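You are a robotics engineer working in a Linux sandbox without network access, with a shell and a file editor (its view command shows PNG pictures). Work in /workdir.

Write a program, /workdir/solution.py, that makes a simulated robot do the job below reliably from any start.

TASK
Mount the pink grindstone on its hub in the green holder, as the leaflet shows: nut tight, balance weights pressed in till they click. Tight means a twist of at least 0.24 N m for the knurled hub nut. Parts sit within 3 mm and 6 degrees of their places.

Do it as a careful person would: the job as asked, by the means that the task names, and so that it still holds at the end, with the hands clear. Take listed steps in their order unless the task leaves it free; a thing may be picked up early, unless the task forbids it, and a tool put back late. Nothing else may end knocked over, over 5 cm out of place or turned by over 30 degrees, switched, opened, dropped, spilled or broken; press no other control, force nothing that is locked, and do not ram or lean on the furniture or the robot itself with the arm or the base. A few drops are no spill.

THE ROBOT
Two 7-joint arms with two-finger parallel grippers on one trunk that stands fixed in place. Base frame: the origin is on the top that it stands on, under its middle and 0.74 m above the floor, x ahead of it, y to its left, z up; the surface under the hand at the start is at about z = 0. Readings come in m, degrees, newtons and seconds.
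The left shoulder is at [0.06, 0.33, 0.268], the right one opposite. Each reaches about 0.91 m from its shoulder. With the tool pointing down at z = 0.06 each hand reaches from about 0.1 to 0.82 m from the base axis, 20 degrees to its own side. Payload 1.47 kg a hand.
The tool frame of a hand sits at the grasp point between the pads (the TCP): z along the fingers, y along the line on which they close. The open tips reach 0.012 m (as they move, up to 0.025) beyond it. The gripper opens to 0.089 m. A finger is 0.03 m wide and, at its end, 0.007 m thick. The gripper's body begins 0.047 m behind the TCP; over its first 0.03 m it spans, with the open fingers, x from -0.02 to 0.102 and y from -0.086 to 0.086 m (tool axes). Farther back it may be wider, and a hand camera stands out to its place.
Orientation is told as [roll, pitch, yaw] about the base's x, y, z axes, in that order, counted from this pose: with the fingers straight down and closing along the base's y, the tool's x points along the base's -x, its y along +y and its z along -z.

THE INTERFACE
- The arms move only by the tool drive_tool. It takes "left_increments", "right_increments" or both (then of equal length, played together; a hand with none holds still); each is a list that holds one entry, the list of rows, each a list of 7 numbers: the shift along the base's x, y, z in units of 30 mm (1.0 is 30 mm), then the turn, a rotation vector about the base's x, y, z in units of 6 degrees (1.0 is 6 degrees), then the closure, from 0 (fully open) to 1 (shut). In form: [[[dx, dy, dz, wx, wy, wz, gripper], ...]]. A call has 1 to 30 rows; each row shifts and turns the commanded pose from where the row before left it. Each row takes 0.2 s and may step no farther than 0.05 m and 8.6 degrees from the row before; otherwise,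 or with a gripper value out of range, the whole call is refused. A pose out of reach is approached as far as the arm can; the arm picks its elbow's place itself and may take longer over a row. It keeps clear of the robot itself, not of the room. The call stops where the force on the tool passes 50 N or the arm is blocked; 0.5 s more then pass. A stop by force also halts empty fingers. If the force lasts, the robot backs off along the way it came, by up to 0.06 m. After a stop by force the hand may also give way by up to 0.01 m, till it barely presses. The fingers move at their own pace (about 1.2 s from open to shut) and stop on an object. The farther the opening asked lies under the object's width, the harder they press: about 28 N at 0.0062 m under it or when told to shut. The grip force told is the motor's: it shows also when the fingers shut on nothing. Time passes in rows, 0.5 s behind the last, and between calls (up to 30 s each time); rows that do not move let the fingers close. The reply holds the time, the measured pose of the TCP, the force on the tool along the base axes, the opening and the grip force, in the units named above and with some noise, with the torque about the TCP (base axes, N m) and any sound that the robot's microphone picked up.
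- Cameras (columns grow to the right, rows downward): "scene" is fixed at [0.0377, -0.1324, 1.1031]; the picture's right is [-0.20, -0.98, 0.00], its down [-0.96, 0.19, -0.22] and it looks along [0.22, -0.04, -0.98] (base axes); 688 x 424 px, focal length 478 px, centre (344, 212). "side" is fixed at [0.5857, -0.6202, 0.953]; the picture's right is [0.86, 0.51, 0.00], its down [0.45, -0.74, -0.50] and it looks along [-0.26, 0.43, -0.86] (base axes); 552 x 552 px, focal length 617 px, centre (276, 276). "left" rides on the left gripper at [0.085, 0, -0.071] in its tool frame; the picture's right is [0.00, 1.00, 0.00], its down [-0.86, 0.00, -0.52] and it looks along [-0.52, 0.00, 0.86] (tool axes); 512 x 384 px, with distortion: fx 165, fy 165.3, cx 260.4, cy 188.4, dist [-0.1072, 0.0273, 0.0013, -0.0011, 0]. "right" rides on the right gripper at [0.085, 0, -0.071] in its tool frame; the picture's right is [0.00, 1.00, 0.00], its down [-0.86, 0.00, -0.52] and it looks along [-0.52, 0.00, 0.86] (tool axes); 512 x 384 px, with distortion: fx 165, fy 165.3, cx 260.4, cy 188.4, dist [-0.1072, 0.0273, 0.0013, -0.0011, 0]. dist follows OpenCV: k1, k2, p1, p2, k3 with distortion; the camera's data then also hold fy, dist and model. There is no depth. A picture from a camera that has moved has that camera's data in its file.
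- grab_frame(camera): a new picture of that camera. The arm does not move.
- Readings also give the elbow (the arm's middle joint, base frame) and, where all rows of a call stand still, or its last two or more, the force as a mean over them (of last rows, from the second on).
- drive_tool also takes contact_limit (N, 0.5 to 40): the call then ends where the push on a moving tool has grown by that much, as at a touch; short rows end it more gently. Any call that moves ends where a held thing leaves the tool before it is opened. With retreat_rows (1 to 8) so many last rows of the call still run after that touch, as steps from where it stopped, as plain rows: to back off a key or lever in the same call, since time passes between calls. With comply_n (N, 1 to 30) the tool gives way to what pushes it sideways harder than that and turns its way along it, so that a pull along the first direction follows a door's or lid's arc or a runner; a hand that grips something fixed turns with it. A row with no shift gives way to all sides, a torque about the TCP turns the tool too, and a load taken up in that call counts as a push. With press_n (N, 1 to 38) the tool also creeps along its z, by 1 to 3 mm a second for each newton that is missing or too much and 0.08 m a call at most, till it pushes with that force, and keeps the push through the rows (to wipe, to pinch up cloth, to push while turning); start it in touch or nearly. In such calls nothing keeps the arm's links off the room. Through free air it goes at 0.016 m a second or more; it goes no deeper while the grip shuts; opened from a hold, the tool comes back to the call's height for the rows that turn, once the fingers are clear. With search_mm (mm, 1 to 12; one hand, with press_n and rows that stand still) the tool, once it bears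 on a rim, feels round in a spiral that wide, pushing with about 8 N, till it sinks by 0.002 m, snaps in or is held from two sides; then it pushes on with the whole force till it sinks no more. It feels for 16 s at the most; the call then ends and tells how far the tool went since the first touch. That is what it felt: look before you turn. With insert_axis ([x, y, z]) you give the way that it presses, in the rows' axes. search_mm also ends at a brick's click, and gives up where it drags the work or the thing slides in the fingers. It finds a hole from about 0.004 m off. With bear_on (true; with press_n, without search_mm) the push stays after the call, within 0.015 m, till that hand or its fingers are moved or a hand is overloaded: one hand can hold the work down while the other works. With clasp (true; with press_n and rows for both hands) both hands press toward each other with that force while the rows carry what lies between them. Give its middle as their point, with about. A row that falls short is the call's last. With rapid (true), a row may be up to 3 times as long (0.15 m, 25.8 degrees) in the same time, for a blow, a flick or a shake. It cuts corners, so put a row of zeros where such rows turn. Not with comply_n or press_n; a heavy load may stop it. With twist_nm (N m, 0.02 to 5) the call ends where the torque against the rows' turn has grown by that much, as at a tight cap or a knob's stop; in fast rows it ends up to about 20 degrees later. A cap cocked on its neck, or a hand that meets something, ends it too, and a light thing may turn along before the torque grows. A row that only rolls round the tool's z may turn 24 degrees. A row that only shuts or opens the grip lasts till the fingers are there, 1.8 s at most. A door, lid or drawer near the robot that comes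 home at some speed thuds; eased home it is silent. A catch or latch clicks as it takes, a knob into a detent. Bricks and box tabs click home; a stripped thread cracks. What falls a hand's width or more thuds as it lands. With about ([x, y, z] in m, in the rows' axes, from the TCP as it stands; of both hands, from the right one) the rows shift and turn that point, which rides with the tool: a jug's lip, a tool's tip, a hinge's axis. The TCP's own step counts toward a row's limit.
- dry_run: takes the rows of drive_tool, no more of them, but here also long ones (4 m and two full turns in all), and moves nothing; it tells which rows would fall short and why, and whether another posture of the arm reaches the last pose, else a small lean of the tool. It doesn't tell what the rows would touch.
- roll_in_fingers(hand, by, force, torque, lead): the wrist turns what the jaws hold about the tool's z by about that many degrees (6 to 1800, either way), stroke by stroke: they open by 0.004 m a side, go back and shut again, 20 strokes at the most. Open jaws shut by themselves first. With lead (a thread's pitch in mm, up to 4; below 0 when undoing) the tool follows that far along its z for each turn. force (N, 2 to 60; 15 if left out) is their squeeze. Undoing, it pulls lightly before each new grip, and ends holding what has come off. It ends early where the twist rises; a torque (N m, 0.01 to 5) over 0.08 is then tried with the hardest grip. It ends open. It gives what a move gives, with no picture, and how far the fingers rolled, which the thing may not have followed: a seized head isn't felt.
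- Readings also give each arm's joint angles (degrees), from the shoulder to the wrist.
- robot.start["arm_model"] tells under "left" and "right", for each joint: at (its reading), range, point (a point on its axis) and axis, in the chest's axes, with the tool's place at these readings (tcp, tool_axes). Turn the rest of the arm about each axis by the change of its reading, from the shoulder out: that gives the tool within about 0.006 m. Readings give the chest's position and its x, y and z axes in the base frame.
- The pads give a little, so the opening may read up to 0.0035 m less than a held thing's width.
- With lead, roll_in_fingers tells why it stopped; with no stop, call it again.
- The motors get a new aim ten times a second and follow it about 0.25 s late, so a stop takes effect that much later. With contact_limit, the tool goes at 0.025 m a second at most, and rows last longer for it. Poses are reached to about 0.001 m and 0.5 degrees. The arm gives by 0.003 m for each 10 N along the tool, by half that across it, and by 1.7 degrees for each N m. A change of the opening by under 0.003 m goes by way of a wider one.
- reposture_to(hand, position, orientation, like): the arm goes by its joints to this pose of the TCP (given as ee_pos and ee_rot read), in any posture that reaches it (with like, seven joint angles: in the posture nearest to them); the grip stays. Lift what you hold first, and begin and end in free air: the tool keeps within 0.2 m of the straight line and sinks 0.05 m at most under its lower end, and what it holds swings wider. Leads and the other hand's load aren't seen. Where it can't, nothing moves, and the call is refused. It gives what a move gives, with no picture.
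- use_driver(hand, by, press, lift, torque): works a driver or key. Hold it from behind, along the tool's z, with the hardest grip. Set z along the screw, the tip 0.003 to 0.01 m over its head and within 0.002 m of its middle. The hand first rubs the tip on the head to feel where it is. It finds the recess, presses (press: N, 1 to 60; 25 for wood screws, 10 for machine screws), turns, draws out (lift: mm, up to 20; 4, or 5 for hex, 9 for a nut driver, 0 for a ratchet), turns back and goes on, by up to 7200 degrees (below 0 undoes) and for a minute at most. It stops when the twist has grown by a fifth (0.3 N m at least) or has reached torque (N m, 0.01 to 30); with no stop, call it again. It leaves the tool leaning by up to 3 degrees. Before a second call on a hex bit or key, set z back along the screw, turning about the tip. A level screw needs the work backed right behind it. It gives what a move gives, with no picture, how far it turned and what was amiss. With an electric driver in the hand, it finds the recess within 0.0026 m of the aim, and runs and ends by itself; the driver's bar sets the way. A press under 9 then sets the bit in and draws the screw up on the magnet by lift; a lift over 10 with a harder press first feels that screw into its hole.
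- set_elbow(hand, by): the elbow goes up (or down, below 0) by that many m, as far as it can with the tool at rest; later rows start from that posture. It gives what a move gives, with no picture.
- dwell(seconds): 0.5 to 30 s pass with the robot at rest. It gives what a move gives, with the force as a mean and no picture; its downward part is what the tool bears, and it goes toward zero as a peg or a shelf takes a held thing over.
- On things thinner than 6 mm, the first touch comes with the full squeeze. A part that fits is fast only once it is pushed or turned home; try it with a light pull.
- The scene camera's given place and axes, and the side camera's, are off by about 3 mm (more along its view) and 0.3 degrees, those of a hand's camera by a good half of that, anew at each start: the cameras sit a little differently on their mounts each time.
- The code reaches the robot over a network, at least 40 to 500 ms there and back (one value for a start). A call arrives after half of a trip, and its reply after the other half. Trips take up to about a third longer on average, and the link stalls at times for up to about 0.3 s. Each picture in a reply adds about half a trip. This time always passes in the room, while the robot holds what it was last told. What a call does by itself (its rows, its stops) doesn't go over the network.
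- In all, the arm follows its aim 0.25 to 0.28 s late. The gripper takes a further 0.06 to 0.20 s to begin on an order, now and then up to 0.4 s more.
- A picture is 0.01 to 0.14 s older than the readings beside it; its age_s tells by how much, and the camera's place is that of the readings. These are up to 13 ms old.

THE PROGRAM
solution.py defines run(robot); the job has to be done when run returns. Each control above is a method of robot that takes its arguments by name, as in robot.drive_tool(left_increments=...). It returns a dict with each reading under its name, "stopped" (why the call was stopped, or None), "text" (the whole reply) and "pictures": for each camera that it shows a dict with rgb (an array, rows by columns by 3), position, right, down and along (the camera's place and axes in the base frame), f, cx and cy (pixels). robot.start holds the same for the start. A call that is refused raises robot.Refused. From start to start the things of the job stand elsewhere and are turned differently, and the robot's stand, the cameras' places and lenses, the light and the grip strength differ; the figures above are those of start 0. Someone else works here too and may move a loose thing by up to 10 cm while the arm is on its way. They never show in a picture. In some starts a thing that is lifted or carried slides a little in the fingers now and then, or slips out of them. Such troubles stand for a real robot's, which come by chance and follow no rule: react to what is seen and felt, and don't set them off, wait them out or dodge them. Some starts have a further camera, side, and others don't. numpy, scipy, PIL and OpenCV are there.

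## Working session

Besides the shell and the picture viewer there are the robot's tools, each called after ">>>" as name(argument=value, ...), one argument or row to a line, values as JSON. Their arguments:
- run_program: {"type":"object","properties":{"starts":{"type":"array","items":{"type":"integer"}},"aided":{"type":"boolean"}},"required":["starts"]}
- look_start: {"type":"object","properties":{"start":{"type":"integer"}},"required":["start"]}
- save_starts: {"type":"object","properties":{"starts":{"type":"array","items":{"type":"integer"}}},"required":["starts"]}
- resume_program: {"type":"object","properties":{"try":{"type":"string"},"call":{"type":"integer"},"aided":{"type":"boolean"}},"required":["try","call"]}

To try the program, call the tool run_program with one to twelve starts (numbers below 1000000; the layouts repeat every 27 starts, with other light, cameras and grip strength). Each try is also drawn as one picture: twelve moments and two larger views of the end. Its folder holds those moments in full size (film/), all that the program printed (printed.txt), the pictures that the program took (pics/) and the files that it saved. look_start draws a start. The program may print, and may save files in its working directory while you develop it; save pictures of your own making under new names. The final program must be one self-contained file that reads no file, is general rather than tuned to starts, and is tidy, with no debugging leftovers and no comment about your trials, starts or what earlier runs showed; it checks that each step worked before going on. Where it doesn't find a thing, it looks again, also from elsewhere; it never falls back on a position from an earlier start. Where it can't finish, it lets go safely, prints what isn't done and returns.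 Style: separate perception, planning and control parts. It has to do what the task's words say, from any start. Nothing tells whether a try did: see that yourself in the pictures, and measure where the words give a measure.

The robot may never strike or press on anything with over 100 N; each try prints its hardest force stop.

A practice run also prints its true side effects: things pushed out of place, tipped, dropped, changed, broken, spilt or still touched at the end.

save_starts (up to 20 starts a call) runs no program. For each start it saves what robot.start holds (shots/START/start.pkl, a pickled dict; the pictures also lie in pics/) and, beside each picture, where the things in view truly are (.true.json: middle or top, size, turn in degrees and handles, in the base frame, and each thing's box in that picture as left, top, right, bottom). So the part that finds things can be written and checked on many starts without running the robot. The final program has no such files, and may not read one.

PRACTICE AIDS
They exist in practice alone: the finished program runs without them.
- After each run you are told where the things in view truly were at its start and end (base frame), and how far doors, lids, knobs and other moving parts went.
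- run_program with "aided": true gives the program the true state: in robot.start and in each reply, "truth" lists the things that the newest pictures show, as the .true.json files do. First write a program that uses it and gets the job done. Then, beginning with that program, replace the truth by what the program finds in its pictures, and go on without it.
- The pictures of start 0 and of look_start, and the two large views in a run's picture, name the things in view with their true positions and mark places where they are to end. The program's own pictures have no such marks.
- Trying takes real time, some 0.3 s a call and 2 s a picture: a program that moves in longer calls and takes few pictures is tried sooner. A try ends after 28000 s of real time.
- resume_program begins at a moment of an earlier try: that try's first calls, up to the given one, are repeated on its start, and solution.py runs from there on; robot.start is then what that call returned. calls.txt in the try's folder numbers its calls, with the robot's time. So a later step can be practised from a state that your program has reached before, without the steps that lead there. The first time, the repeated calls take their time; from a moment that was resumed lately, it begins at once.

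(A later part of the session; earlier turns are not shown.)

```bash
cd /workdir; ls; wc -l src/*; grep -n "turn_in\|def lift\|def mount_hub" src/*
```

```text
__pycache__
pics
runs
shots
solution.py
src
start0
w
   329 src/p1_model.py
   239 src/p2_perception.py
   197 src/p3_fit.py
   161 src/p4_find.py
   596 src/p5_planning.py
   256 src/p6_control.py
   168 src/p7_scout.py
   588 src/p8_job.py
  2534 total
src/p8_job.py:177:    def turn_in(self, hand, seat):
src/p8_job.py:189:    def lift(self, hand):
src/p8_job.py:435:    def mount_hub(self):
src/p8_job.py:442:            if handler.turn_in(hand, handler.bring(hand, seats, COLLAR_TOP)):
```

```bash
cd /workdir; cat src/p8_job*
```

```text
ATTEMPTS = 12
NUT_TORQUES = (0.32, 0.28)
# The hands' push on the stone; one that lies on the fingers would ride up them if it were pushed harder.
CRADLE_FORCE, CLASP_FORCE = 5.0, 18.0
# How high and how slanted a seated part may look; one that is not seated stands higher than that.
SEAT_TOLERANCES = {"hub": (0.005, 6), "blotter": (0.003, 6), "stone": (0.003, 4), "flange": (0.003, 7),
                   "nut": (0.003, 9)}


class Handler:
    """Takes up, carries and sets down parts with one hand."""

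    def __init__(self, scout):
        self.scout, self.pilot, self.rig = scout, scout.pilot, scout.rig
        self.planner, self.bench = scout.planner, scout.bench

    def in_hand(self, hand):
        return self.pilot.held[hand].moved(self.rig.rotation(hand), self.rig.position(hand))

    def in_tool_axes(self, hand, part):
        return part.seen_from(self.rig.rotation(hand), self.rig.position(hand))

    def fetch(self, kind, seats):
        """Takes up a loose part of a kind so that it can go to one of the seats for its grip; gives the hand."""
        def onward(hand, held):
            return self.planner.placings(hand, held, seats(held))

        parts = self.scout.loose(kind)
        hand = self.take_up(parts, grips, onward)
        if hand is None:
            if not self.set_aside(parts[0], onward):
                self.nudge(parts[0])
            raise Setback(f"the {kind} first had to be moved to where there is more room")
        return hand

    def set_aside(self, part, onward=None):
        """Moves a loose part to a free spot on the bench, and as nearly upright as can be; tells whether it did."""
        planner = self.planner.supposing([part])
        for lean in sorted({0, 90, *part.shape.toppled}) if part.lying else (0,):
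            places = planner.handy_places(part.kind, lean, onward)
            ways = partial(bench_grips, lean=lean) if part.lying else grips
            if hand := self.take_up([part], ways, partial(planner.settings, places)):
                if not self.set_down(hand, places):
                    raise Setback(f"the {hand} arm finds no way to a free spot")
                return True
        return False

    def nudge(self, part):
        """Pushes a part that no grip gets at into the open with a fingertip, and looks for it afresh."""
        way, stances = self.planner.nudgings(part)
        if not part.on_stand and (stance := self.pilot.reach_any(stances)):
            rig, hand = self.rig, stance.hand
            self.scout.expect(part, self.scout.look(hand))
            rig.set_opening(hand, 0.0)
            rig.shift(hand, -(NUDGE_RISE + 0.002) * UP, contact_limit=3)
            rig.shift(hand, way, speed=0.01, press_n=2, insert_axis=[0, 0, -1], contact_limit=12)
            rig.move(hand, stance.position + way, speed=0.05)
            rig.set_opening(hand, part.shape.grip_width + JAW_ROOM)
        self.bench.phantoms.append(part)
        self.scout.lose(part)
        raise Setback(f"no hand could take up the {part.kind} at {part.middle.round(3)}")

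    def turn_over(self, hand):
        """Lays aside a part that proves to be upside down in the hand, to be taken up the right way later."""
        self.lift(hand)
        self.pilot.held[hand] = held = self.pilot.held[hand].flipped()
        for lean in (90, 180):
            if self.set_down(hand, self.planner.handy_places(held.kind, lean)):
                return

    def set_down(self, hand, places):
        """Sets the held part down at one of the places on the bench; tells whether the hand got to any."""
        if not self.pilot.reach_any(self.planner.settings(places, hand, self.pilot.held[hand])):
            return False
        self.check_grip(hand)
        level = places[0][0].foot * UP
        self.rig.shift(hand, -backing(self.rig.rotation(hand), self.rise(hand, level) - 0.006), contact_limit=5)
        self.lower(hand, level, 3)
        part = self.release(hand)
        part.foot[2] = level[2]
        self.bench.parts.append(part)
        self.scout.expect(part, self.scout.look(hand))
        return True

    def take_up(self, parts, ways, onward):
        """Takes up the handiest of the parts; gives the hand, or None."""
        spoilt = []
        for _ in range(5):
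            plans = [(part, *plan) for part in parts
                     if (plan := self.planner.picking(part, ways(part), onward, spoilt))]
            if not plans:
                break
            part, stance, held = min(plans, key=lambda plan: plan[1].cost - 10 * plan[0].fallen)
            self.rig.set_opening(stance.hand, held.span + JAW_ROOM)
            if self.pilot.reach(stance) and self.grasp(part, stance, held):
                return stance.hand
            spoilt.append(stance)
        return None

    def grasp(self, part, stance, held):
        """Goes down to a part, grips it and comes back up; tells whether it is in the hand."""
        rig, hand, rotation = self.rig, stance.hand, stance.rotation
        self.scout.expect(part, self.scout.look(hand))
        if not rig.reaches({hand: (part.foot - rotation @ held.foot, rotation)}):
            return False
        aloft = backing(rotation, part.shape.height * abs(part.axis[2]) * 0.5 + 0.018)
        rig.move(hand, part.foot - rotation @ held.foot + aloft, rotation)
        views = self.scout.look(hand)
        if self.scout.confirm(part, views):
            position = part.foot - rotation @ held.foot
            rig.align(hand, position, rotation, speed=0.025, contact_limit=5)
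            leeway = 0.008 if part.kind == "blotter" else 0.003
            if np.linalg.norm(rig.position(hand) - position) < leeway and self.grip(hand, part, held):
                rig.shift(hand, LIFT_OFF * UP, speed=0.02)
                rig.move(hand, stance.position, rotation)
                self.pilot.check_hold(hand)
                return True
        rig.move(hand, stance.position, rotation)
        self.scout.expect(part, views)
        return False

    def grip(self, hand, part, held):
        """Closes the fingers on a part, lightly on card; tells whether they have it."""
        squeeze = 0.003 if part.kind == "blotter" else 0.009
        self.rig.set_opening(hand, held.span - squeeze)
        if self.rig.grip_force(hand) < 5:
            self.rig.set_opening(hand, self.rig.opening(hand) - squeeze)
        across, _, along = self.in_tool_axes(hand, part).foot
        self.pilot.held[hand] = replace(held, foot=np.array([across, held.foot[1], along]))
        if not self.pilot.holds(hand):
            self.pilot.held[hand] = None
            self.rig.set_opening(hand, held.span + JAW_ROOM)
            return False
        self.bench.parts.remove(part)
        return True

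    def check_grip(self, hand):
        """Measures how the part sits between the fingers."""
        views = self.scout.look(hand)
        self.pilot.check_hold(hand)
        part, _ = fit_held(views, self.in_hand(hand), self.rig.rotation(hand)[:, 1])
        self.pilot.held[hand] = self.in_tool_axes(hand, part)

    def bring(self, hand, seats, entry):
        """Takes the held part, upright, to just over the height at which it enters a seat; gives that seat."""
        options = seats(self.pilot.held[hand])
        stance = self.pilot.reach_any(self.planner.placings(hand, self.pilot.held[hand], options))
        if not stance:
            raise Setback(f"the {hand} arm finds no way to the place of the {self.pilot.held[hand].kind}")
        seat = min((foot for foot, _ in options), key=lambda foot: level_gap(foot, self.in_hand(hand).foot))
        for clearance in (0.014, 0.004):
            self.check_grip(hand)
            position = seat * [1, 1, 0] + (entry + clearance) * UP - stance.rotation @ self.pilot.held[hand].foot
            self.rig.align(hand, position, stance.rotation, speed=0.025, contact_limit=6)
        return seat

    def rise(self, hand, seat):
        """How far the held part is over its seat."""
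        return self.in_hand(hand).foot[2] - seat[2]

    def lower(self, hand, seat, force):
        """Lowers the held part till it bears on something."""
        self.pilot.check_hold(hand)
        self.rig.feel([hand], -(self.rise(hand, seat) + 0.004) * UP, force)

    def feel_in(self, hand, seat, force, search_mm=3):
        """Lowers the held part; if it bears on a rim, feels round for the way in. Tells whether it is in."""
        self.lower(hand, seat, force)
        if self.rise(hand, seat) > 0.003:
            self.check_grip(hand)
        if self.rise(hand, seat) > 0.003:
            self.rig.stand(hand, 3, press_n=force, search_mm=search_mm, insert_axis=[0, 0, -1])
        return self.rise(hand, seat) < 0.003

    def turn_in(self, hand, seat):
        """Lowers the held part; if it bears on a rim, turns it there till it drops in. Tells whether it is in."""
        rig = self.rig
        self.lower(hand, seat, 5)
        angle = self.planner.swing(rig.stance(hand), seat, 100.0, rig.opening(hand))
        if self.rise(hand, seat) > 0.004 and angle:
            turns = turn(np.outer(np.linspace(0, angle, MOST_ROWS + 1)[1:], UP))
            rig.follow({hand: (seat + turns @ (rig.position(hand) - seat), turns @ rig.rotation(hand))},
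                       press_n=6, insert_axis=[0, 0, -1], twist_nm=0.15)
            rig.stand(hand, 10, press_n=6, insert_axis=[0, 0, -1])
        return self.rise(hand, seat) < 0.006

    def lift(self, hand):
        """Takes the held part straight up to the height at which it is carried."""
        self.rig.shift(hand, (CARRY_HEIGHT - self.in_hand(hand).foot[2]) * UP, speed=0.025)

    def release(self, hand):
        """Lets go and rises clear; gives the part as it was last held."""
        part, rig = self.in_hand(hand), self.rig
        rig.set_opening(hand, self.pilot.held[hand].span + (0.008 if part.kind == "weight" else JAW_ROOM))
        self.pilot.held[hand] = None
        self.withdraw(hand)
        return part

    def withdraw(self, hand):
        rig = self.rig
        rig.shift(hand, backing(rig.rotation(hand), 0.015), speed=0.03)
        rig.shift(hand, max(CARRY_HEIGHT + 0.03 - rig.position(hand)[2], 0.005) * UP)

    def press(self, point, yaws, opening, force):
        """Feels down with the fingertips towards a point of the stack; tells how far over it they met something."""
        stance = self.pilot.reach_any(self.planner.pressings(point, yaws, opening))
        if not stance:
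            raise Trouble("no hand gets over the stack to press on it")
        rig, hand = self.rig, stance.hand
        rig.set_opening(hand, opening)
        touching, way = point + tip_depth(opening) * UP, STUD_TOP + 0.008 - point[2]
        rig.align(hand, touching + way * UP, stance.rotation, contact_limit=5)
        rig.feel([hand], -(way + 0.003 + 0.0003 * force) * UP, force)
        rise = rig.position(hand)[2] - touching[2]
        rig.move(hand, stance.position, speed=0.05)
        return rise

    def put_down(self, hand):
        """Sets whatever is still in the hand down on what is beneath it; gives the part as it was last held."""
        if self.pilot.holds(hand):
            self.rig.feel([hand], -(self.in_hand(hand).foot[2] + 0.004) * UP, 3, speed=0.02)
        return self.release(hand)


class StoneBearer:
    """Takes the stone from its rest to the hub between both hands."""

    def __init__(self, scout):
        self.scout, self.pilot, self.rig = scout, scout.pilot, scout.rig
        self.planner, self.bench = scout.planner, scout.bench
        self.cradle, self.stone, self.source = None, None, None

    def inward(self, hand):
        return unit(self.rig.rotation(hand)[:, 2] * [1, 1, 0])

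    def go_to(self, foot, gap, speed, **options):
        ways = {hand: self.cradle.pose(hand, foot, gap)[0] - self.rig.position(hand) for hand in HANDS}
        return self.rig.move_both(ways, speed, **options)

    def squeeze(self, steps):
        """Brings the hands' push on the stone's rim to what its hold needs; tells whether that was reached."""
        wanted = CRADLE_FORCE if self.cradle.touch < 0 else CLASP_FORCE
        for _ in range(steps):
            lacks = {hand: wanted + self.rig.force(hand) @ self.inward(hand) for hand in HANDS}
            if np.mean(list(lacks.values())) < 1.5:
                return True
            self.rig.move_both({hand: min(lacks[hand] / 2200, 0.003) * self.inward(hand) for hand in HANDS}, 0.01)
        return False

    def take(self, stone, cradle):
        """Lifts the stone; tells whether it came up."""
        rig, self.cradle, aloft = self.rig, cradle, carried(stone.foot, CRADLE_HEIGHT)
        for hand in HANDS:
            rig.set_opening(hand, cradle.opening)
            stance = self.planner.stance_at(hand, *cradle.pose(hand, aloft, cradle.free_gap))
            if not self.pilot.reach(stance, other_stays=hand == HANDS[1]):
                return False
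        self.scout.expect(stone, self.scout.look(*HANDS))
        if not rig.reaches({hand: cradle.pose(hand, stone.foot, 0.0) for hand in HANDS}):
            return False
        self.go_to(stone.foot + 0.045 * UP, cradle.free_gap, 0.08)
        views = self.scout.look(*HANDS)
        if self.scout.confirm(stone, views) and not self.go_to(stone.foot, cradle.free_gap, 0.02, contact_limit=6):
            if not self.go_to(stone.foot, 0.001, 0.02, contact_limit=6) and self.squeeze(10):
                self.bench.parts.remove(stone)
                self.stone, self.source = stone, stone.foot
                self.bear(stone.foot + 0.012 * UP, 0.015)
                self.check_hold()
                self.bear(aloft, 0.05)
                return True
            self.part_hands({hand: cradle.pose(hand, stone.foot, cradle.free_gap + 0.003)[0] for hand in HANDS})
        self.raise_hands()
        self.scout.expect(stone, views)
        return False

    def bear(self, foot, speed, swung=0.0):
        """Carries the stone to a place and a share of the swing.

        The robot stops when a finger loses touch; the hold is then checked before going on.
        """
        rig = self.rig
        for _ in range(ATTEMPTS):
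            swing = np.mean([wrap(self.cradle.bearings[hand] + swung * self.cradle.swing - azimuth(-self.inward(hand)))
                             for hand in HANDS])
            held = [self.stone.seen_from(rig.rotation(hand), rig.position(hand)) for hand in HANDS]
            paths = rig.carrying(self.stone.foot, foot - self.stone.foot, swing * UP, speed)
            if not rig.reaches({hand: (places[-1], axes[-1]) for hand, (places, axes) in paths.items()}):
                raise Setback("the arms cannot both reach the stone's next place")
            stopped = rig.follow(paths)
            self.stone = Part("stone", np.mean([part.moved(rig.rotation(hand), rig.position(hand)).foot
                                                for part, hand in zip(held, HANDS)], axis=0))
            if not stopped:
                return
            self.check_hold()
        raise Setback("the arms were stopped again and again while they carried the stone")

    def check_hold(self):
        """Renews the squeeze and measures how the stone lies between the hands."""
        felt = self.squeeze(3)
        guesses = [pose for sunk in (0.0, 0.004) for pose in leaning(self.stone.moved(np.eye(3), -sunk * UP), 5, 10)]
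        stone, support = fit_part(self.scout.look(*HANDS), guesses, np.eye(3), 0.005, LEVEL)
        if support > 0.8 * LEAST_SUPPORT["stone"] and stone.foot[2] > self.stone.foot[2] - 0.008:
            self.stone = stone
        elif not felt:
            raise Setback("the stone is neither seen nor felt between the hands")

    def put_on(self):
        """Sets the lifted stone on the hub."""
        for height, speed in ((CRADLE_HEIGHT, 0.05), (STUD_TOP + 0.006, 0.02), (SPIGOT_TOP + 0.004, 0.02)):
            self.check_hold()
            self.bear(self.bench.holder.origin + height * UP, speed, swung=1.0)
        self.put_down(STONE_SEAT)

    def put_back(self):
        """Sets the stone down on the hub if it is over that, or else where it came from; gives it as last held."""
        if level_gap(self.stone.foot, self.bench.holder.origin) < 0.01:
            return self.put_down(STONE_SEAT)
        if level_gap(self.stone.foot, self.source) > 0.004 and self.squeeze(4):
            with contextlib.suppress(Setback):
                self.bear(carried(self.source, CRADLE_HEIGHT), 0.03)
        return self.put_down(self.source[2])

    def put_down(self, height):
        """Lowers the stone till it bears on something, at a height at the latest; lets go and gives it as last held."""
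        rig, stone, self.stone = self.rig, self.stone, None
        lowest = rig.position("left")[2] + height - 0.003 - stone.foot[2]
        apart = {hand: rig.position(hand) - (self.cradle.free_gap + 0.004) * self.inward(hand) for hand in HANDS}
        for _ in range(ATTEMPTS):
            stopped = rig.feel(HANDS, (lowest - rig.position("left")[2]) * UP, 8)
            if LOST_TOUCH not in (stopped or "") or rig.position("left")[2] < lowest + 0.006 or not self.squeeze(3):
                break
        self.part_hands(apart)
        self.raise_hands()
        return stone

    def part_hands(self, goals):
        """A move ends where the fingers lose touch, so it is repeated."""
        for _ in range(4):
            ways = {hand: (goals[hand] - self.rig.position(hand)) * [1, 1, 0] for hand in HANDS}
            if max(map(np.linalg.norm, ways.values())) > 0.002:
                self.rig.move_both(ways, 0.01)

    def raise_hands(self):
        self.rig.move_both({hand: max(CRADLE_HEIGHT - self.rig.position(hand)[2], 0.005) * UP for hand in HANDS}, 0.06)


class Job:
    """The steps of the leaflet, each with a check of whether it worked."""

    def __init__(self, scout):
        self.scout, self.pilot, self.rig = scout, scout.pilot, scout.rig
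        self.planner, self.bench = scout.planner, scout.bench
        self.handler, self.bearer = Handler(scout), StoneBearer(scout)
        self.failed_cradles, self.empty_holes, self.nut_is_tight = [], [], False

    def steps(self):
        """For each of STEP_NAMES, what is done and what tells whether it worked."""
        def blotter(seat):
            return partial(self.mount_blotter, seat), partial(self.inspect_ring, "blotter", seat)

        return [(self.mount_hub, partial(self.inspect, "hub", HUB_SEAT)),
                blotter(LOWER_BLOTTER_SEAT),
                (self.mount_stone, partial(self.inspect_ring, "stone", STONE_SEAT)),
                blotter(UPPER_BLOTTER_SEAT),
                (self.mount_flange, partial(self.inspect_ring, "flange", FLANGE_SEAT)),
                (self.start_nut, partial(self.inspect, "nut", NUT_START)),
                (self.tighten_nut, self.inspect_nut),
                *[(self.mount_weight, self.inspect_weight)] * COUNTS["weight"]]

    def persist(self, act, check):
        """Repeats a step till its check is passed. A part that fell over the holder may be in its place."""
        for _ in range(ATTEMPTS):
            try:
                act()
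            except Setback as setback:
                print(f"Setback: {setback}.")
                part = self.empty_hands()
                if part is None:
                    continue
                if level_gap(part.foot, self.bench.holder.origin) > 0.03:
                    self.scout.lose(part)
                    continue
            if check():
                return
        raise Trouble(f"{ATTEMPTS} attempts have failed")

    def empty_hands(self):
        """Sets down what is held; gives the part as it was last held, or None."""
        for hand in HANDS:
            if self.pilot.held[hand]:
                return self.handler.put_down(hand)
        return self.bearer.put_back() if self.bearer.stone else None

    def stand_clear(self):
        self.empty_hands()
        for hand in HANDS:
            self.pilot.make_way(hand, spheres(self.bench.holder.origin + STUD_TOP * UP, 0.12))

    def on_axis(self, height):
        return lambda _: [(self.bench.holder.origin + height * UP, yaw) for yaw in YAWS]

    def in_holes(self, held):
        """The fingers stay on the weight's outer side."""
        flip = 180 * (held.middle[0] < 0)
        return [(hole, azimuth(hole - self.bench.holder.origin) + flip) for hole in self.empty_holes]

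    def inspect(self, kind, seat):
        """Whether a part that was just let go sits at its height on the holder's axis."""
        origin, (most_rise, most_lean) = self.bench.holder.origin, SEAT_TOLERANCES[kind]
        part, support = fit_stacked(self.scout.circle_stack(2), kind, origin, spaced(seat, seat + 0.027, 0.003))
        if support < 0.8 * SURE_SUPPORT[kind]:
            self.scout.lose(part)
            return False
        if level_gap(part.foot, origin) < 0.003 and -0.006 < part.foot[2] - seat < most_rise and part.lean < most_lean:
            part = Part(kind, origin + seat * UP, mounted=True)
        self.bench.parts.append(part)
        return part.mounted

    def inspect_ring(self, kind, seat):
        """As inspect, but a part that has caught on the spigot is first pushed down."""
        origin = self.bench.holder.origin
        if self.inspect(kind, seat):
            return True
        for part in self.bench.loose(kind):
            if level_gap(part.middle, origin) < 0.008:
                yaws = YAWS[np.abs(wrap(YAWS + 90 - azimuth(part.axis), 180)) < (40 if part.lean > 5 else 91)]
                self.handler.press(origin + (seat + part.shape.height) * UP, yaws, SHAPES["hub"].grip_width + 0.009,
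                                   5 if kind == "blotter" else 10)
                self.bench.parts.remove(part)
                return self.inspect(kind, seat)
        return False

    def mount_hub(self):
        """If the foot does not drop in, the hub may sit a little farther forward or back in the fingers."""
        handler, seats = self.handler, self.on_axis(HUB_SEAT)
        if (hub := self.scout.loose("hub")[0]).lying and not handler.set_aside(hub):
            handler.nudge(hub)
        hand = handler.fetch("hub", seats)
        for amendment in (0.0, 0.0012, -0.0024, 0.0012):
            if handler.turn_in(hand, handler.bring(hand, seats, COLLAR_TOP)):
                break
            handler.lift(hand)
            self.pilot.held[hand].foot[0] += amendment
        else:
            raise Setback("the hub's foot did not drop into the socket")
        handler.release(hand)

    def mount_blotter(self, height):
        handler, seats = self.handler, self.on_axis(height)
        hand = handler.fetch("blotter", seats)
        handler.lower(hand, handler.bring(hand, seats, SPIGOT_TOP), 5)
        handler.release(hand)

    def clear_round_holder(self):
        """Moves away the loose parts that the mounted stone would make hard to get at."""
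        if any(map(self.bench.misses, COUNTS)):
            self.scout.search_near(self.bench.holder.origin)
        for part in self.bench.loose():
            if part.kind != "stone" and not part.on_stand and level_gap(part.middle, self.bench.holder.origin) < 0.16:
                effort = self.planner.later_effort(part, grips(part))
                if effort > 3.5 and not self.handler.set_aside(part) and effort == np.inf:
                    self.handler.nudge(part)

    def mount_stone(self):
        self.clear_round_holder()
        stone = self.scout.loose("stone")[0]
        cradle = self.planner.cradling(stone, self.failed_cradles)
        if cradle is None:
            nearest = sorted(self.bench.loose(), key=lambda part: level_gap(part.middle, stone.middle))[1:3]
            if not any(level_gap(part.middle, stone.middle) < 0.2 and self.handler.set_aside(part) for part in nearest):
                self.scout.lose(stone)
            raise Setback("there was no room for both hands beside the stone")
        if not self.bearer.take(stone, cradle):
            self.failed_cradles.append(cradle)
            raise Setback("the hands got no hold of the stone")
        self.bearer.put_on()

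    def mount_flange(self):
        """A flange that has fallen may have landed with its holes down."""
        handler, seats = self.handler, self.on_axis(FLANGE_SEAT)
        hand = handler.fetch("flange", seats)
        seat = handler.bring(hand, seats, SPIGOT_TOP)
        if "flange" in self.pilot.slipped_kinds and find_holes(self.scout.look(hand), handler.in_hand(hand))[1] < 0.07:
            handler.turn_over(hand)
            raise Setback("the flange showed no holes on top")
        handler.feel_in(hand, seat, 6)
        handler.release(hand)

    def start_nut(self):
        """Only the nut's foot takes the thread; a nut that slides over it is laid aside to be turned over."""
        handler, seats = self.handler, self.on_axis(NUT_START)
        hand = handler.fetch("nut", seats)
        seat = handler.bring(hand, seats, STUD_TOP)
        handler.feel_in(hand, seat, 5)
        if handler.rise(hand, seat) < -0.002:
            handler.lower(hand, seat - 0.004 * UP, 5)
        if handler.rise(hand, seat) < -0.0055:
            handler.turn_over(hand)
            raise Setback("the nut slid over the thread")
        handler.release(hand)

    def tighten_nut(self):
        """Rolls the nut down; the lesser torque is for fingers that slip before the greater one."""
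        rig, nut = self.rig, self.bench.stack("nut")[0]
        held, _ = next(grips(nut))
        stance = self.pilot.reach_any([
            replace(stance, cost=stance.cost + abs(stance.joints[6]) / 200)
            for hand in HANDS for stance in self.planner.placings(hand, held, self.on_axis(NUT_SEAT)(held))])
        if not stance:
            raise Trouble("no hand gets over the nut")
        hand = stance.hand
        rig.set_opening(hand, nut.shape.grip_width + JAW_ROOM)
        rig.align(hand, nut.foot - stance.rotation @ held.foot, stance.rotation, speed=0.025, contact_limit=5)
        self.nut_is_tight = any(rig.screw(hand, torque) for torque in NUT_TORQUES)
        nut.foot[2] = max((rig.position(hand) + rig.rotation(hand) @ held.foot)[2], NUT_SEAT)
        self.handler.withdraw(hand)

    def inspect_nut(self):
        """Whether the tight nut bears on the flange; the flange's holes are found in the same views."""
        views, nut = self.scout.circle_stack(3), self.bench.stack("nut")[0]
        seen, _ = fit_stacked(views, "nut", self.bench.holder.origin, spaced(NUT_SEAT, STUD_TOP, 0.003))
        nut.foot[2] = max(seen.foot[2], NUT_SEAT)
        holes, clearness = find_holes(views, self.bench.stack("flange")[0])
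        self.empty_holes = list(holes * [1, 1, 0] + WEIGHT_SEAT * UP)
        return self.nut_is_tight and nut.foot[2] < NUT_SEAT + 0.0025 and clearness > 0.1

    def mount_weight(self):
        handler = self.handler
        self.rig.sounds.clear()
        hand = handler.fetch("weight", self.in_holes)
        for search_mm in (3, 4, 5):
            seat = handler.bring(hand, self.in_holes, NUT_SEAT)
            if handler.feel_in(hand, seat, 10, search_mm) or self.rig.heard_click():
                break
            handler.lift(hand)
        else:
            handler.lower(hand, seat, 5)
        handler.release(hand)

    def inspect_weight(self):
        """Whether a further weight stands in a hole and has clicked; it is pressed home if it has not yet."""
        views = self.scout.circle_stack(2)
        weights = [Part("weight", hole, mounted=True) for hole in self.empty_holes]
        supports = [fit_resting(views, [weight], 0.002)[1] for weight in weights]
        weight = weights[int(np.argmax(supports))]
        if not self.rig.heard_click() and not (max(supports) > LEAST_SUPPORT["weight"] and self.press_home(weight)):
            self.scout.lose(weight)
            return False
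        if any("pop" in sound for sound in self.rig.sounds):
            for earlier in self.bench.stack("weight"):
                self.press_home(earlier)
        self.bench.parts.append(weight)
        del self.empty_holes[weights.index(weight)]
        return True

    def press_home(self, weight):
        """Presses on a weight with shut fingertips that miss the nut; tells whether it clicked or is that deep."""
        outward = azimuth(weight.foot - self.bench.holder.origin)
        point = weight.foot + weight.shape.height * UP + 0.011 * heading(outward)
        for force in (14, 24):
            rise = self.handler.press(point, outward + np.array([0.0, 180.0]), 0.0, force)
            if self.rig.heard_click():
                return True
        return abs(rise) < 0.002


STEP_NAMES = ("hub into the holder", "first blotter on", "stone on", "second blotter on", "outer flange on",
              "nut on the stud", "nut tight", "first weight in", "second weight in", "third weight in")


def run(robot):
    job, done = None, 0
    try:
        rig = Rig(robot)
        bench, views = find_bench(rig)
        job = Job(Scout(Pilot(rig, Planner(rig.chains, bench))))
        job.scout.survey(views)
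        for act, check in job.steps():
            job.persist(act, check)
            print(f"Done: {STEP_NAMES[done]}.")
            done += 1
    except (Trouble, robot.Refused) as trouble:
        print(f"Stopped: {trouble}. Not done: {', '.join(STEP_NAMES[done:])}.")
    finally:
        if job:
            job.stand_clear()
```

```bash
cd /workdir; cat src/p6_control.py; diff w/src_bak_039/p8_job.py src/p8_job.py
```

```text
# ======================================================================================
# Control: the robot's moves and readings
# ======================================================================================

ROW_SECONDS, ROW_SHIFT, ROW_TURN, MOST_ROWS = 0.2, 0.03, 6.0, 30
LOST_TOUCH = "the held thing left the tool"


def eased(count):
    """Shares of a way, row by row, that start and end gently and then rest for a row."""
    share = np.append(np.arange(1, count + 1) / count, 1.0)
    return share * share * (3 - 2 * share)


class Rig:
    """The robot with its latest readings."""

    def __init__(self, robot):
        self.robot, self.state = robot, robot.start
        self.chains = {hand: Chain(robot.start, hand) for hand in HANDS}
        self.asked_opening = {hand: self.opening(hand) for hand in HANDS}
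        self.mounts = {hand: self.mount(hand, robot.start["pictures"][hand]) for hand in HANDS}
        self.mount_errors, self.bench_colours = {}, {}
        self.sounds = []

    def position(self, hand):
        return np.array(self.state[hand + "_ee_pos"])

    def rotation(self, hand):
        return Rotation.from_euler("xyz", self.state[hand + "_ee_rot"], degrees=True).as_matrix() @ TOOL_DOWN

    def pose(self, hand):
        return self.position(hand), self.rotation(hand)

    def opening(self, hand):
        return float(np.clip(self.state[hand + "_gripper_width"], 0, FULL_OPENING))

    def grip_force(self, hand):
        return self.state[hand + "_gripper_force"]

    def force(self, hand):
        return np.array(self.state[hand + "_contact_force"])

    def joints(self):
        return {hand: np.array(self.state[hand + "_joint angles"]) for hand in HANDS}

    def stance(self, hand):
        return Stance(hand, *self.pose(hand), self.joints()[hand])

    def call(self, control, **arguments):
        """Calls a control, keeps its readings and sounds, and gives its reply."""
        reply = getattr(self.robot, control)(**arguments)
        self.state = {**self.state, **reply}
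        self.sounds += [line for line in reply["text"].splitlines() if line.startswith("heard")]
        return reply

    def mount(self, hand, picture):
        """The place and the axes of a hand's camera in the tool's axes."""
        position, rotation = self.pose(hand)
        return np.array([picture["position"] - position] + [picture[axis] for axis in CAMERA_AXES]) @ rotation

    def view(self, camera, picture):
        if camera in HANDS:
            position, rotation = self.pose(camera)
            offset, *axes = self.mounts[camera] @ rotation.T
            picture = {**picture, **dict(zip(CAMERA_AXES, axes)), "position": position + offset}
        links = np.vstack([MAST] + [np.vstack([self.chains[hand].column, self.chains[hand].links(joints)[0]])
                                    for hand, joints in self.joints().items()])
        hands = [(*self.pose(hand), hand_boxes(self.opening(hand), self.opening(hand))) for hand in HANDS]
        view = View(camera, picture, links, hands, self.bench_colours.get(camera))
        self.bench_colours[camera] = view.bench_colour
        view.remount(self.mount_errors.get(camera, np.zeros(6)))
        return view

    def look(self, *cameras):
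        """New views, taken with the arms at rest."""
        self.rest()
        return [self.view(camera, self.call("grab_frame", camera=camera)["pictures"][camera]) for camera in cameras]

    def rest(self, seconds=0.5):
        self.call("dwell", seconds=seconds)

    def rows(self, hand, positions, rotations):
        """The rows that take a hand from where it is through the given poses."""
        positions = np.vstack([self.position(hand), positions])
        rotations = np.concatenate([self.rotation(hand)[None], rotations])
        turns = Rotation.from_matrix(rotations[1:] @ rotations[:-1].transpose(0, 2, 1)).as_rotvec(degrees=True)
        closure = np.full(len(turns), 1 - self.asked_opening[hand] / FULL_OPENING)
        return np.column_stack([np.diff(positions, axis=0) / ROW_SHIFT, turns / ROW_TURN, closure]).tolist()

    def follow(self, paths, **options):
        """Takes each hand along its path of poses; gives the reason if that was stopped."""
        rows = {hand: self.rows(hand, *path) for hand, path in paths.items()}
        for first in range(0, len(next(iter(rows.values()))), MOST_ROWS):
            batch = {hand + "_increments": [rows[hand][first:first + MOST_ROWS]] for hand in rows}
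            stopped = self.call("drive_tool", **batch, **options)["stopped"]
            if stopped:
                return stopped
        return None

    def line(self, hand, position, rotation, shares):
        start, axes = self.pose(hand)
        twist = np.zeros(3) if rotation is None else Rotation.from_matrix(rotation @ axes.T).as_rotvec(degrees=True)
        return start + np.outer(shares, position - start), turn(np.outer(shares, twist)) @ axes

    def move(self, hand, position, rotation=None, speed=0.1, **options):
        """A straight move that starts and ends gently."""
        angle = 0.0 if rotation is None else Rotation.from_matrix(rotation @ self.rotation(hand).T).magnitude()
        count = max(np.linalg.norm(position - self.position(hand)) / (speed * ROW_SECONDS), np.degrees(angle) / 4.5)
        return self.follow({hand: self.line(hand, position, rotation, eased(int(count) + 2))}, **options)

    def align(self, hand, position, rotation, speed=0.1, **options):
        """A move, and further ones that take out what the arm has lagged behind."""
        for _ in range(3):
            stopped = self.move(hand, position, rotation, speed, **options)
            if stopped or np.linalg.norm((position - self.position(hand)) * [1, 1, 0.6]) < 0.0008:
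                break
        return stopped

    def shift(self, hand, way, **options):
        return self.move(hand, self.position(hand) + way, **options)

    def move_both(self, ways, speed, **options):
        """Shifts both hands together, each by its own way."""
        shares = eased(int(max(map(np.linalg.norm, ways.values())) / (speed * ROW_SECONDS)) + 2)
        return self.follow({hand: self.line(hand, self.position(hand) + ways[hand], None, np.append(shares, 1.0))
                            for hand in HANDS}, **options)

    def carrying(self, centre, way, twist, speed):
        """The paths on which both hands move as one body that shifts by a way and turns about a centre."""
        shares = eased(int(max(np.linalg.norm(way) / (speed * ROW_SECONDS), np.linalg.norm(twist) / 2.5)) + 2)
        turns, centres = turn(np.outer(shares, twist)), centre + np.outer(shares, way)
        return {hand: (centres + turns @ (self.position(hand) - centre), turns @ self.rotation(hand)) for hand in HANDS}

    def feel(self, hands, way, force, speed=0.008):
        """Moves hands at an even pace till a touch; gives the reason if that was stopped."""
        count = int(np.linalg.norm(way) / (speed * ROW_SECONDS)) + 1
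        shares = np.arange(1, count + 1) / count
        paths = {hand: self.line(hand, self.position(hand) + way, None, shares) for hand in hands}
        return self.follow(paths, contact_limit=force)

    def stand(self, hand, count, **options):
        """Rows that do not move."""
        return self.follow({hand: self.line(hand, self.position(hand), None, np.ones(count))}, **options)

    def set_opening(self, hand, opening):
        opening = float(np.clip(opening, 0, FULL_OPENING))
        if abs(opening - self.asked_opening[hand]) > 1e-4:
            self.asked_opening[hand] = opening
            self.stand(hand, 1)

    def screw(self, hand, torque):
        """Rolls a nut down its thread till something stops it; tells whether that was the torque."""
        for _ in range(5):
            stopped = self.call("roll_in_fingers", hand=hand, by=1800, force=20, torque=torque,
                                lead=THREAD_LEAD_MM)["stopped"]
            if stopped:
                break
        self.asked_opening[hand] = self.opening(hand)
        return "rose to the torque" in (stopped or "")

    def heard_click(self):
        """Whether a catch has snapped in, and not popped out again, since the sounds were cleared."""
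        catches = [sound for sound in self.sounds if "snap" in sound or "pop" in sound]
        return bool(catches) and catches[-1].rfind("snap") > catches[-1].rfind("pop")

    def reaches(self, poses):
        """Whether the robot itself finds straight moves of the hands to their poses within its reach."""
        rows = {hand + "_increments": [self.rows(hand, *self.line(hand, *pose, np.linspace(0.1, 1, 10)))]
                for hand, pose in poses.items()}
        return "every row is in reach" in self.robot.dry_run(**rows)["text"]

    def reposture(self, stance):
        """Goes to a stance by the joints; tells whether the robot took that on."""
        hand = stance.hand
        angles = Rotation.from_matrix(stance.rotation @ TOOL_DOWN).as_euler("xyz", degrees=True)
        try:
            self.call("reposture_to", hand=hand, position=stance.position.tolist(),
                      orientation=angles.tolist(), like=stance.joints.tolist())
        except self.robot.Refused:
            return False
        return True

    def feel_way(self, stance):
        """Takes the tool slowly along the way that the joints would make to a stance, till any touch."""
        joints = self.joints()[stance.hand]
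        count = int(np.abs(stance.joints - joints).sum() / 2.5) + 2
        positions, rotations, _, _ = self.chains[stance.hand].forward(np.linspace(joints, stance.joints, count))
        positions += np.linspace(self.position(stance.hand) - positions[0], stance.position - positions[-1], count)
        self.follow({stance.hand: (positions, rotations)}, contact_limit=10)
        return True

    def is_at(self, stance):
        return (np.linalg.norm(self.position(stance.hand) - stance.position) < 0.005
                and alike(self.stance(stance.hand), stance))


class Pilot:
    """Takes the arms from stance to stance, and keeps track of what they hold."""

    def __init__(self, rig, planner):
        self.rig, self.planner = rig, planner
        self.held = dict.fromkeys(HANDS)
        self.last_felt, self.trail, self.slipped_kinds = rig.joints(), [], set()

    def reach(self, goal, other_stays=False):
        """Goes to a stance; tells whether the hand got there."""
        hand, rig = goal.hand, self.rig
        for travel in (rig.reposture, rig.feel_way):
            idle = self.planner.arm_spheres(other(hand), rig.joints()[other(hand)])
            routes = self.planner.routes(rig.stance(hand), goal, rig.opening(hand), self.held[hand],
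                                         idle if other_stays else idle[:0])
            for route in itertools.islice(routes, 6):
                swept = self.planner.arm_spheres(hand, sweep([stance.joints for stance in [rig.stance(hand)] + route]))
                if (other_stays or self.make_way(other(hand), swept)) and travel(route[0]):
                    for before, stance in zip(route, route[1:]):
                        self.check_hold(hand)
                        if not (rig.is_at(before) and travel(stance)):
                            break
                    self.check_hold(hand)
                    if rig.is_at(goal):
                        return True
                    break
        return False

    def reach_any(self, stances, other_stays=False):
        """Goes to the cheapest of the stances that can be reached; gives it, or None."""
        ranked = by_cost(stances, self.rig.joints())
        return next((stance for stance in ranked[:5] if self.reach(stance, other_stays)), None)

    def holds(self, hand):
        """Whether the fingers still press on something as wide as the held part."""
        return abs(self.rig.opening(hand) - self.held[hand].span) < 0.0036 and self.rig.grip_force(hand) > 1.5

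    def check_hold(self, hand):
        """If the held part is gone, keeps the tool's way from where it was last felt as its trail."""
        joints = self.rig.joints()[hand]
        if self.held[hand] and not self.holds(hand):
            self.trail = list(self.rig.chains[hand].forward(sweep([self.last_felt[hand], joints]))[0])
            self.slipped_kinds.add(self.held[hand].kind)
            raise Setback(f"the {self.held[hand].kind} slipped out of the {hand} hand")
        self.last_felt[hand] = joints

    def make_way(self, hand, needed):
        """Moves an idle arm aside if it is near the space that the other one needs; tells whether that is free."""
        def room(stance):
            return min(sphere_gaps(self.planner.arm_spheres(hand, stance.joints), needed).min(), 0.12)

        needed = np.vstack([needed, needed - [0, 0, 0.1, 0]])
        present = room(self.rig.stance(hand))
        if present < 0.05:
            self.reach_any([replace(rest, cost=rest.cost - 30 * room(rest)) for rest in self.planner.rests(hand)
                            if room(rest) > max(present + 0.01, -0.02)], other_stays=True)
        return room(self.rig.stance(hand)) > -0.025
67c67
<         self.rig.shift(hand, (CARRY_HEIGHT - self.in_hand(hand).foot[2]) * UP, speed=0.02)
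---
>         self.lift(hand)
176a177,192
>     def turn_in(self, hand, seat):
>         """Lowers the held part; if it bears on a rim, turns it there till it drops in. Tells whether it is in."""
>         rig = self.rig
>         self.lower(hand, seat, 5)
>         angle = self.planner.swing(rig.stance(hand), seat, 100.0, rig.opening(hand))
>         if self.rise(hand, seat) > 0.004 and angle:
>             turns = turn(np.outer(np.linspace(0, angle, MOST_ROWS + 1)[1:], UP))
>             rig.follow({hand: (seat + turns @ (rig.position(hand) - seat), turns @ rig.rotation(hand))},
>                        press_n=6, insert_axis=[0, 0, -1], twist_nm=0.15)
>             rig.stand(hand, 10, press_n=6, insert_axis=[0, 0, -1])
>         return self.rise(hand, seat) < 0.006
> 
>     def lift(self, hand):
>         """Takes the held part straight up to the height at which it is carried."""
>         self.rig.shift(hand, (CARRY_HEIGHT - self.in_hand(hand).foot[2]) * UP, speed=0.025)
> 
420,421c436,437
<         """The square foot is turned on the socket's rim till it drops in."""
<         rig, handler, seats = self.rig, self.handler, self.on_axis(HUB_SEAT)
---
>         """If the foot does not drop in, the hub may sit a little farther forward or back in the fingers."""
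>         handler, seats = self.handler, self.on_axis(HUB_SEAT)
425,432c441,447
<         seat = handler.bring(hand, seats, COLLAR_TOP)
<         handler.lower(hand, seat, 5)
<         angle = self.planner.swing(rig.stance(hand), seat, 100.0, rig.opening(hand))
<         if handler.rise(hand, seat) > 0.004 and angle:
<             turns = turn(np.outer(np.linspace(0, angle, MOST_ROWS + 1)[1:], UP))
<             rig.follow({hand: (seat + turns @ (rig.position(hand) - seat), turns @ rig.rotation(hand))},
<                        press_n=6, insert_axis=[0, 0, -1], twist_nm=0.15)
<             rig.stand(hand, 10, press_n=6, insert_axis=[0, 0, -1])
---
>         for amendment in (0.0, 0.0012, -0.0024, 0.0012):
>             if handler.turn_in(hand, handler.bring(hand, seats, COLLAR_TOP)):
>                 break
>             handler.lift(hand)
>             self.pilot.held[hand].foot[0] += amendment
>         else:
>             raise Setback("the hub's foot did not drop into the socket")
522c537
<             self.rig.shift(hand, (CARRY_HEIGHT - handler.in_hand(hand).foot[2]) * UP, speed=0.03)
---
>             handler.lift(hand)
```

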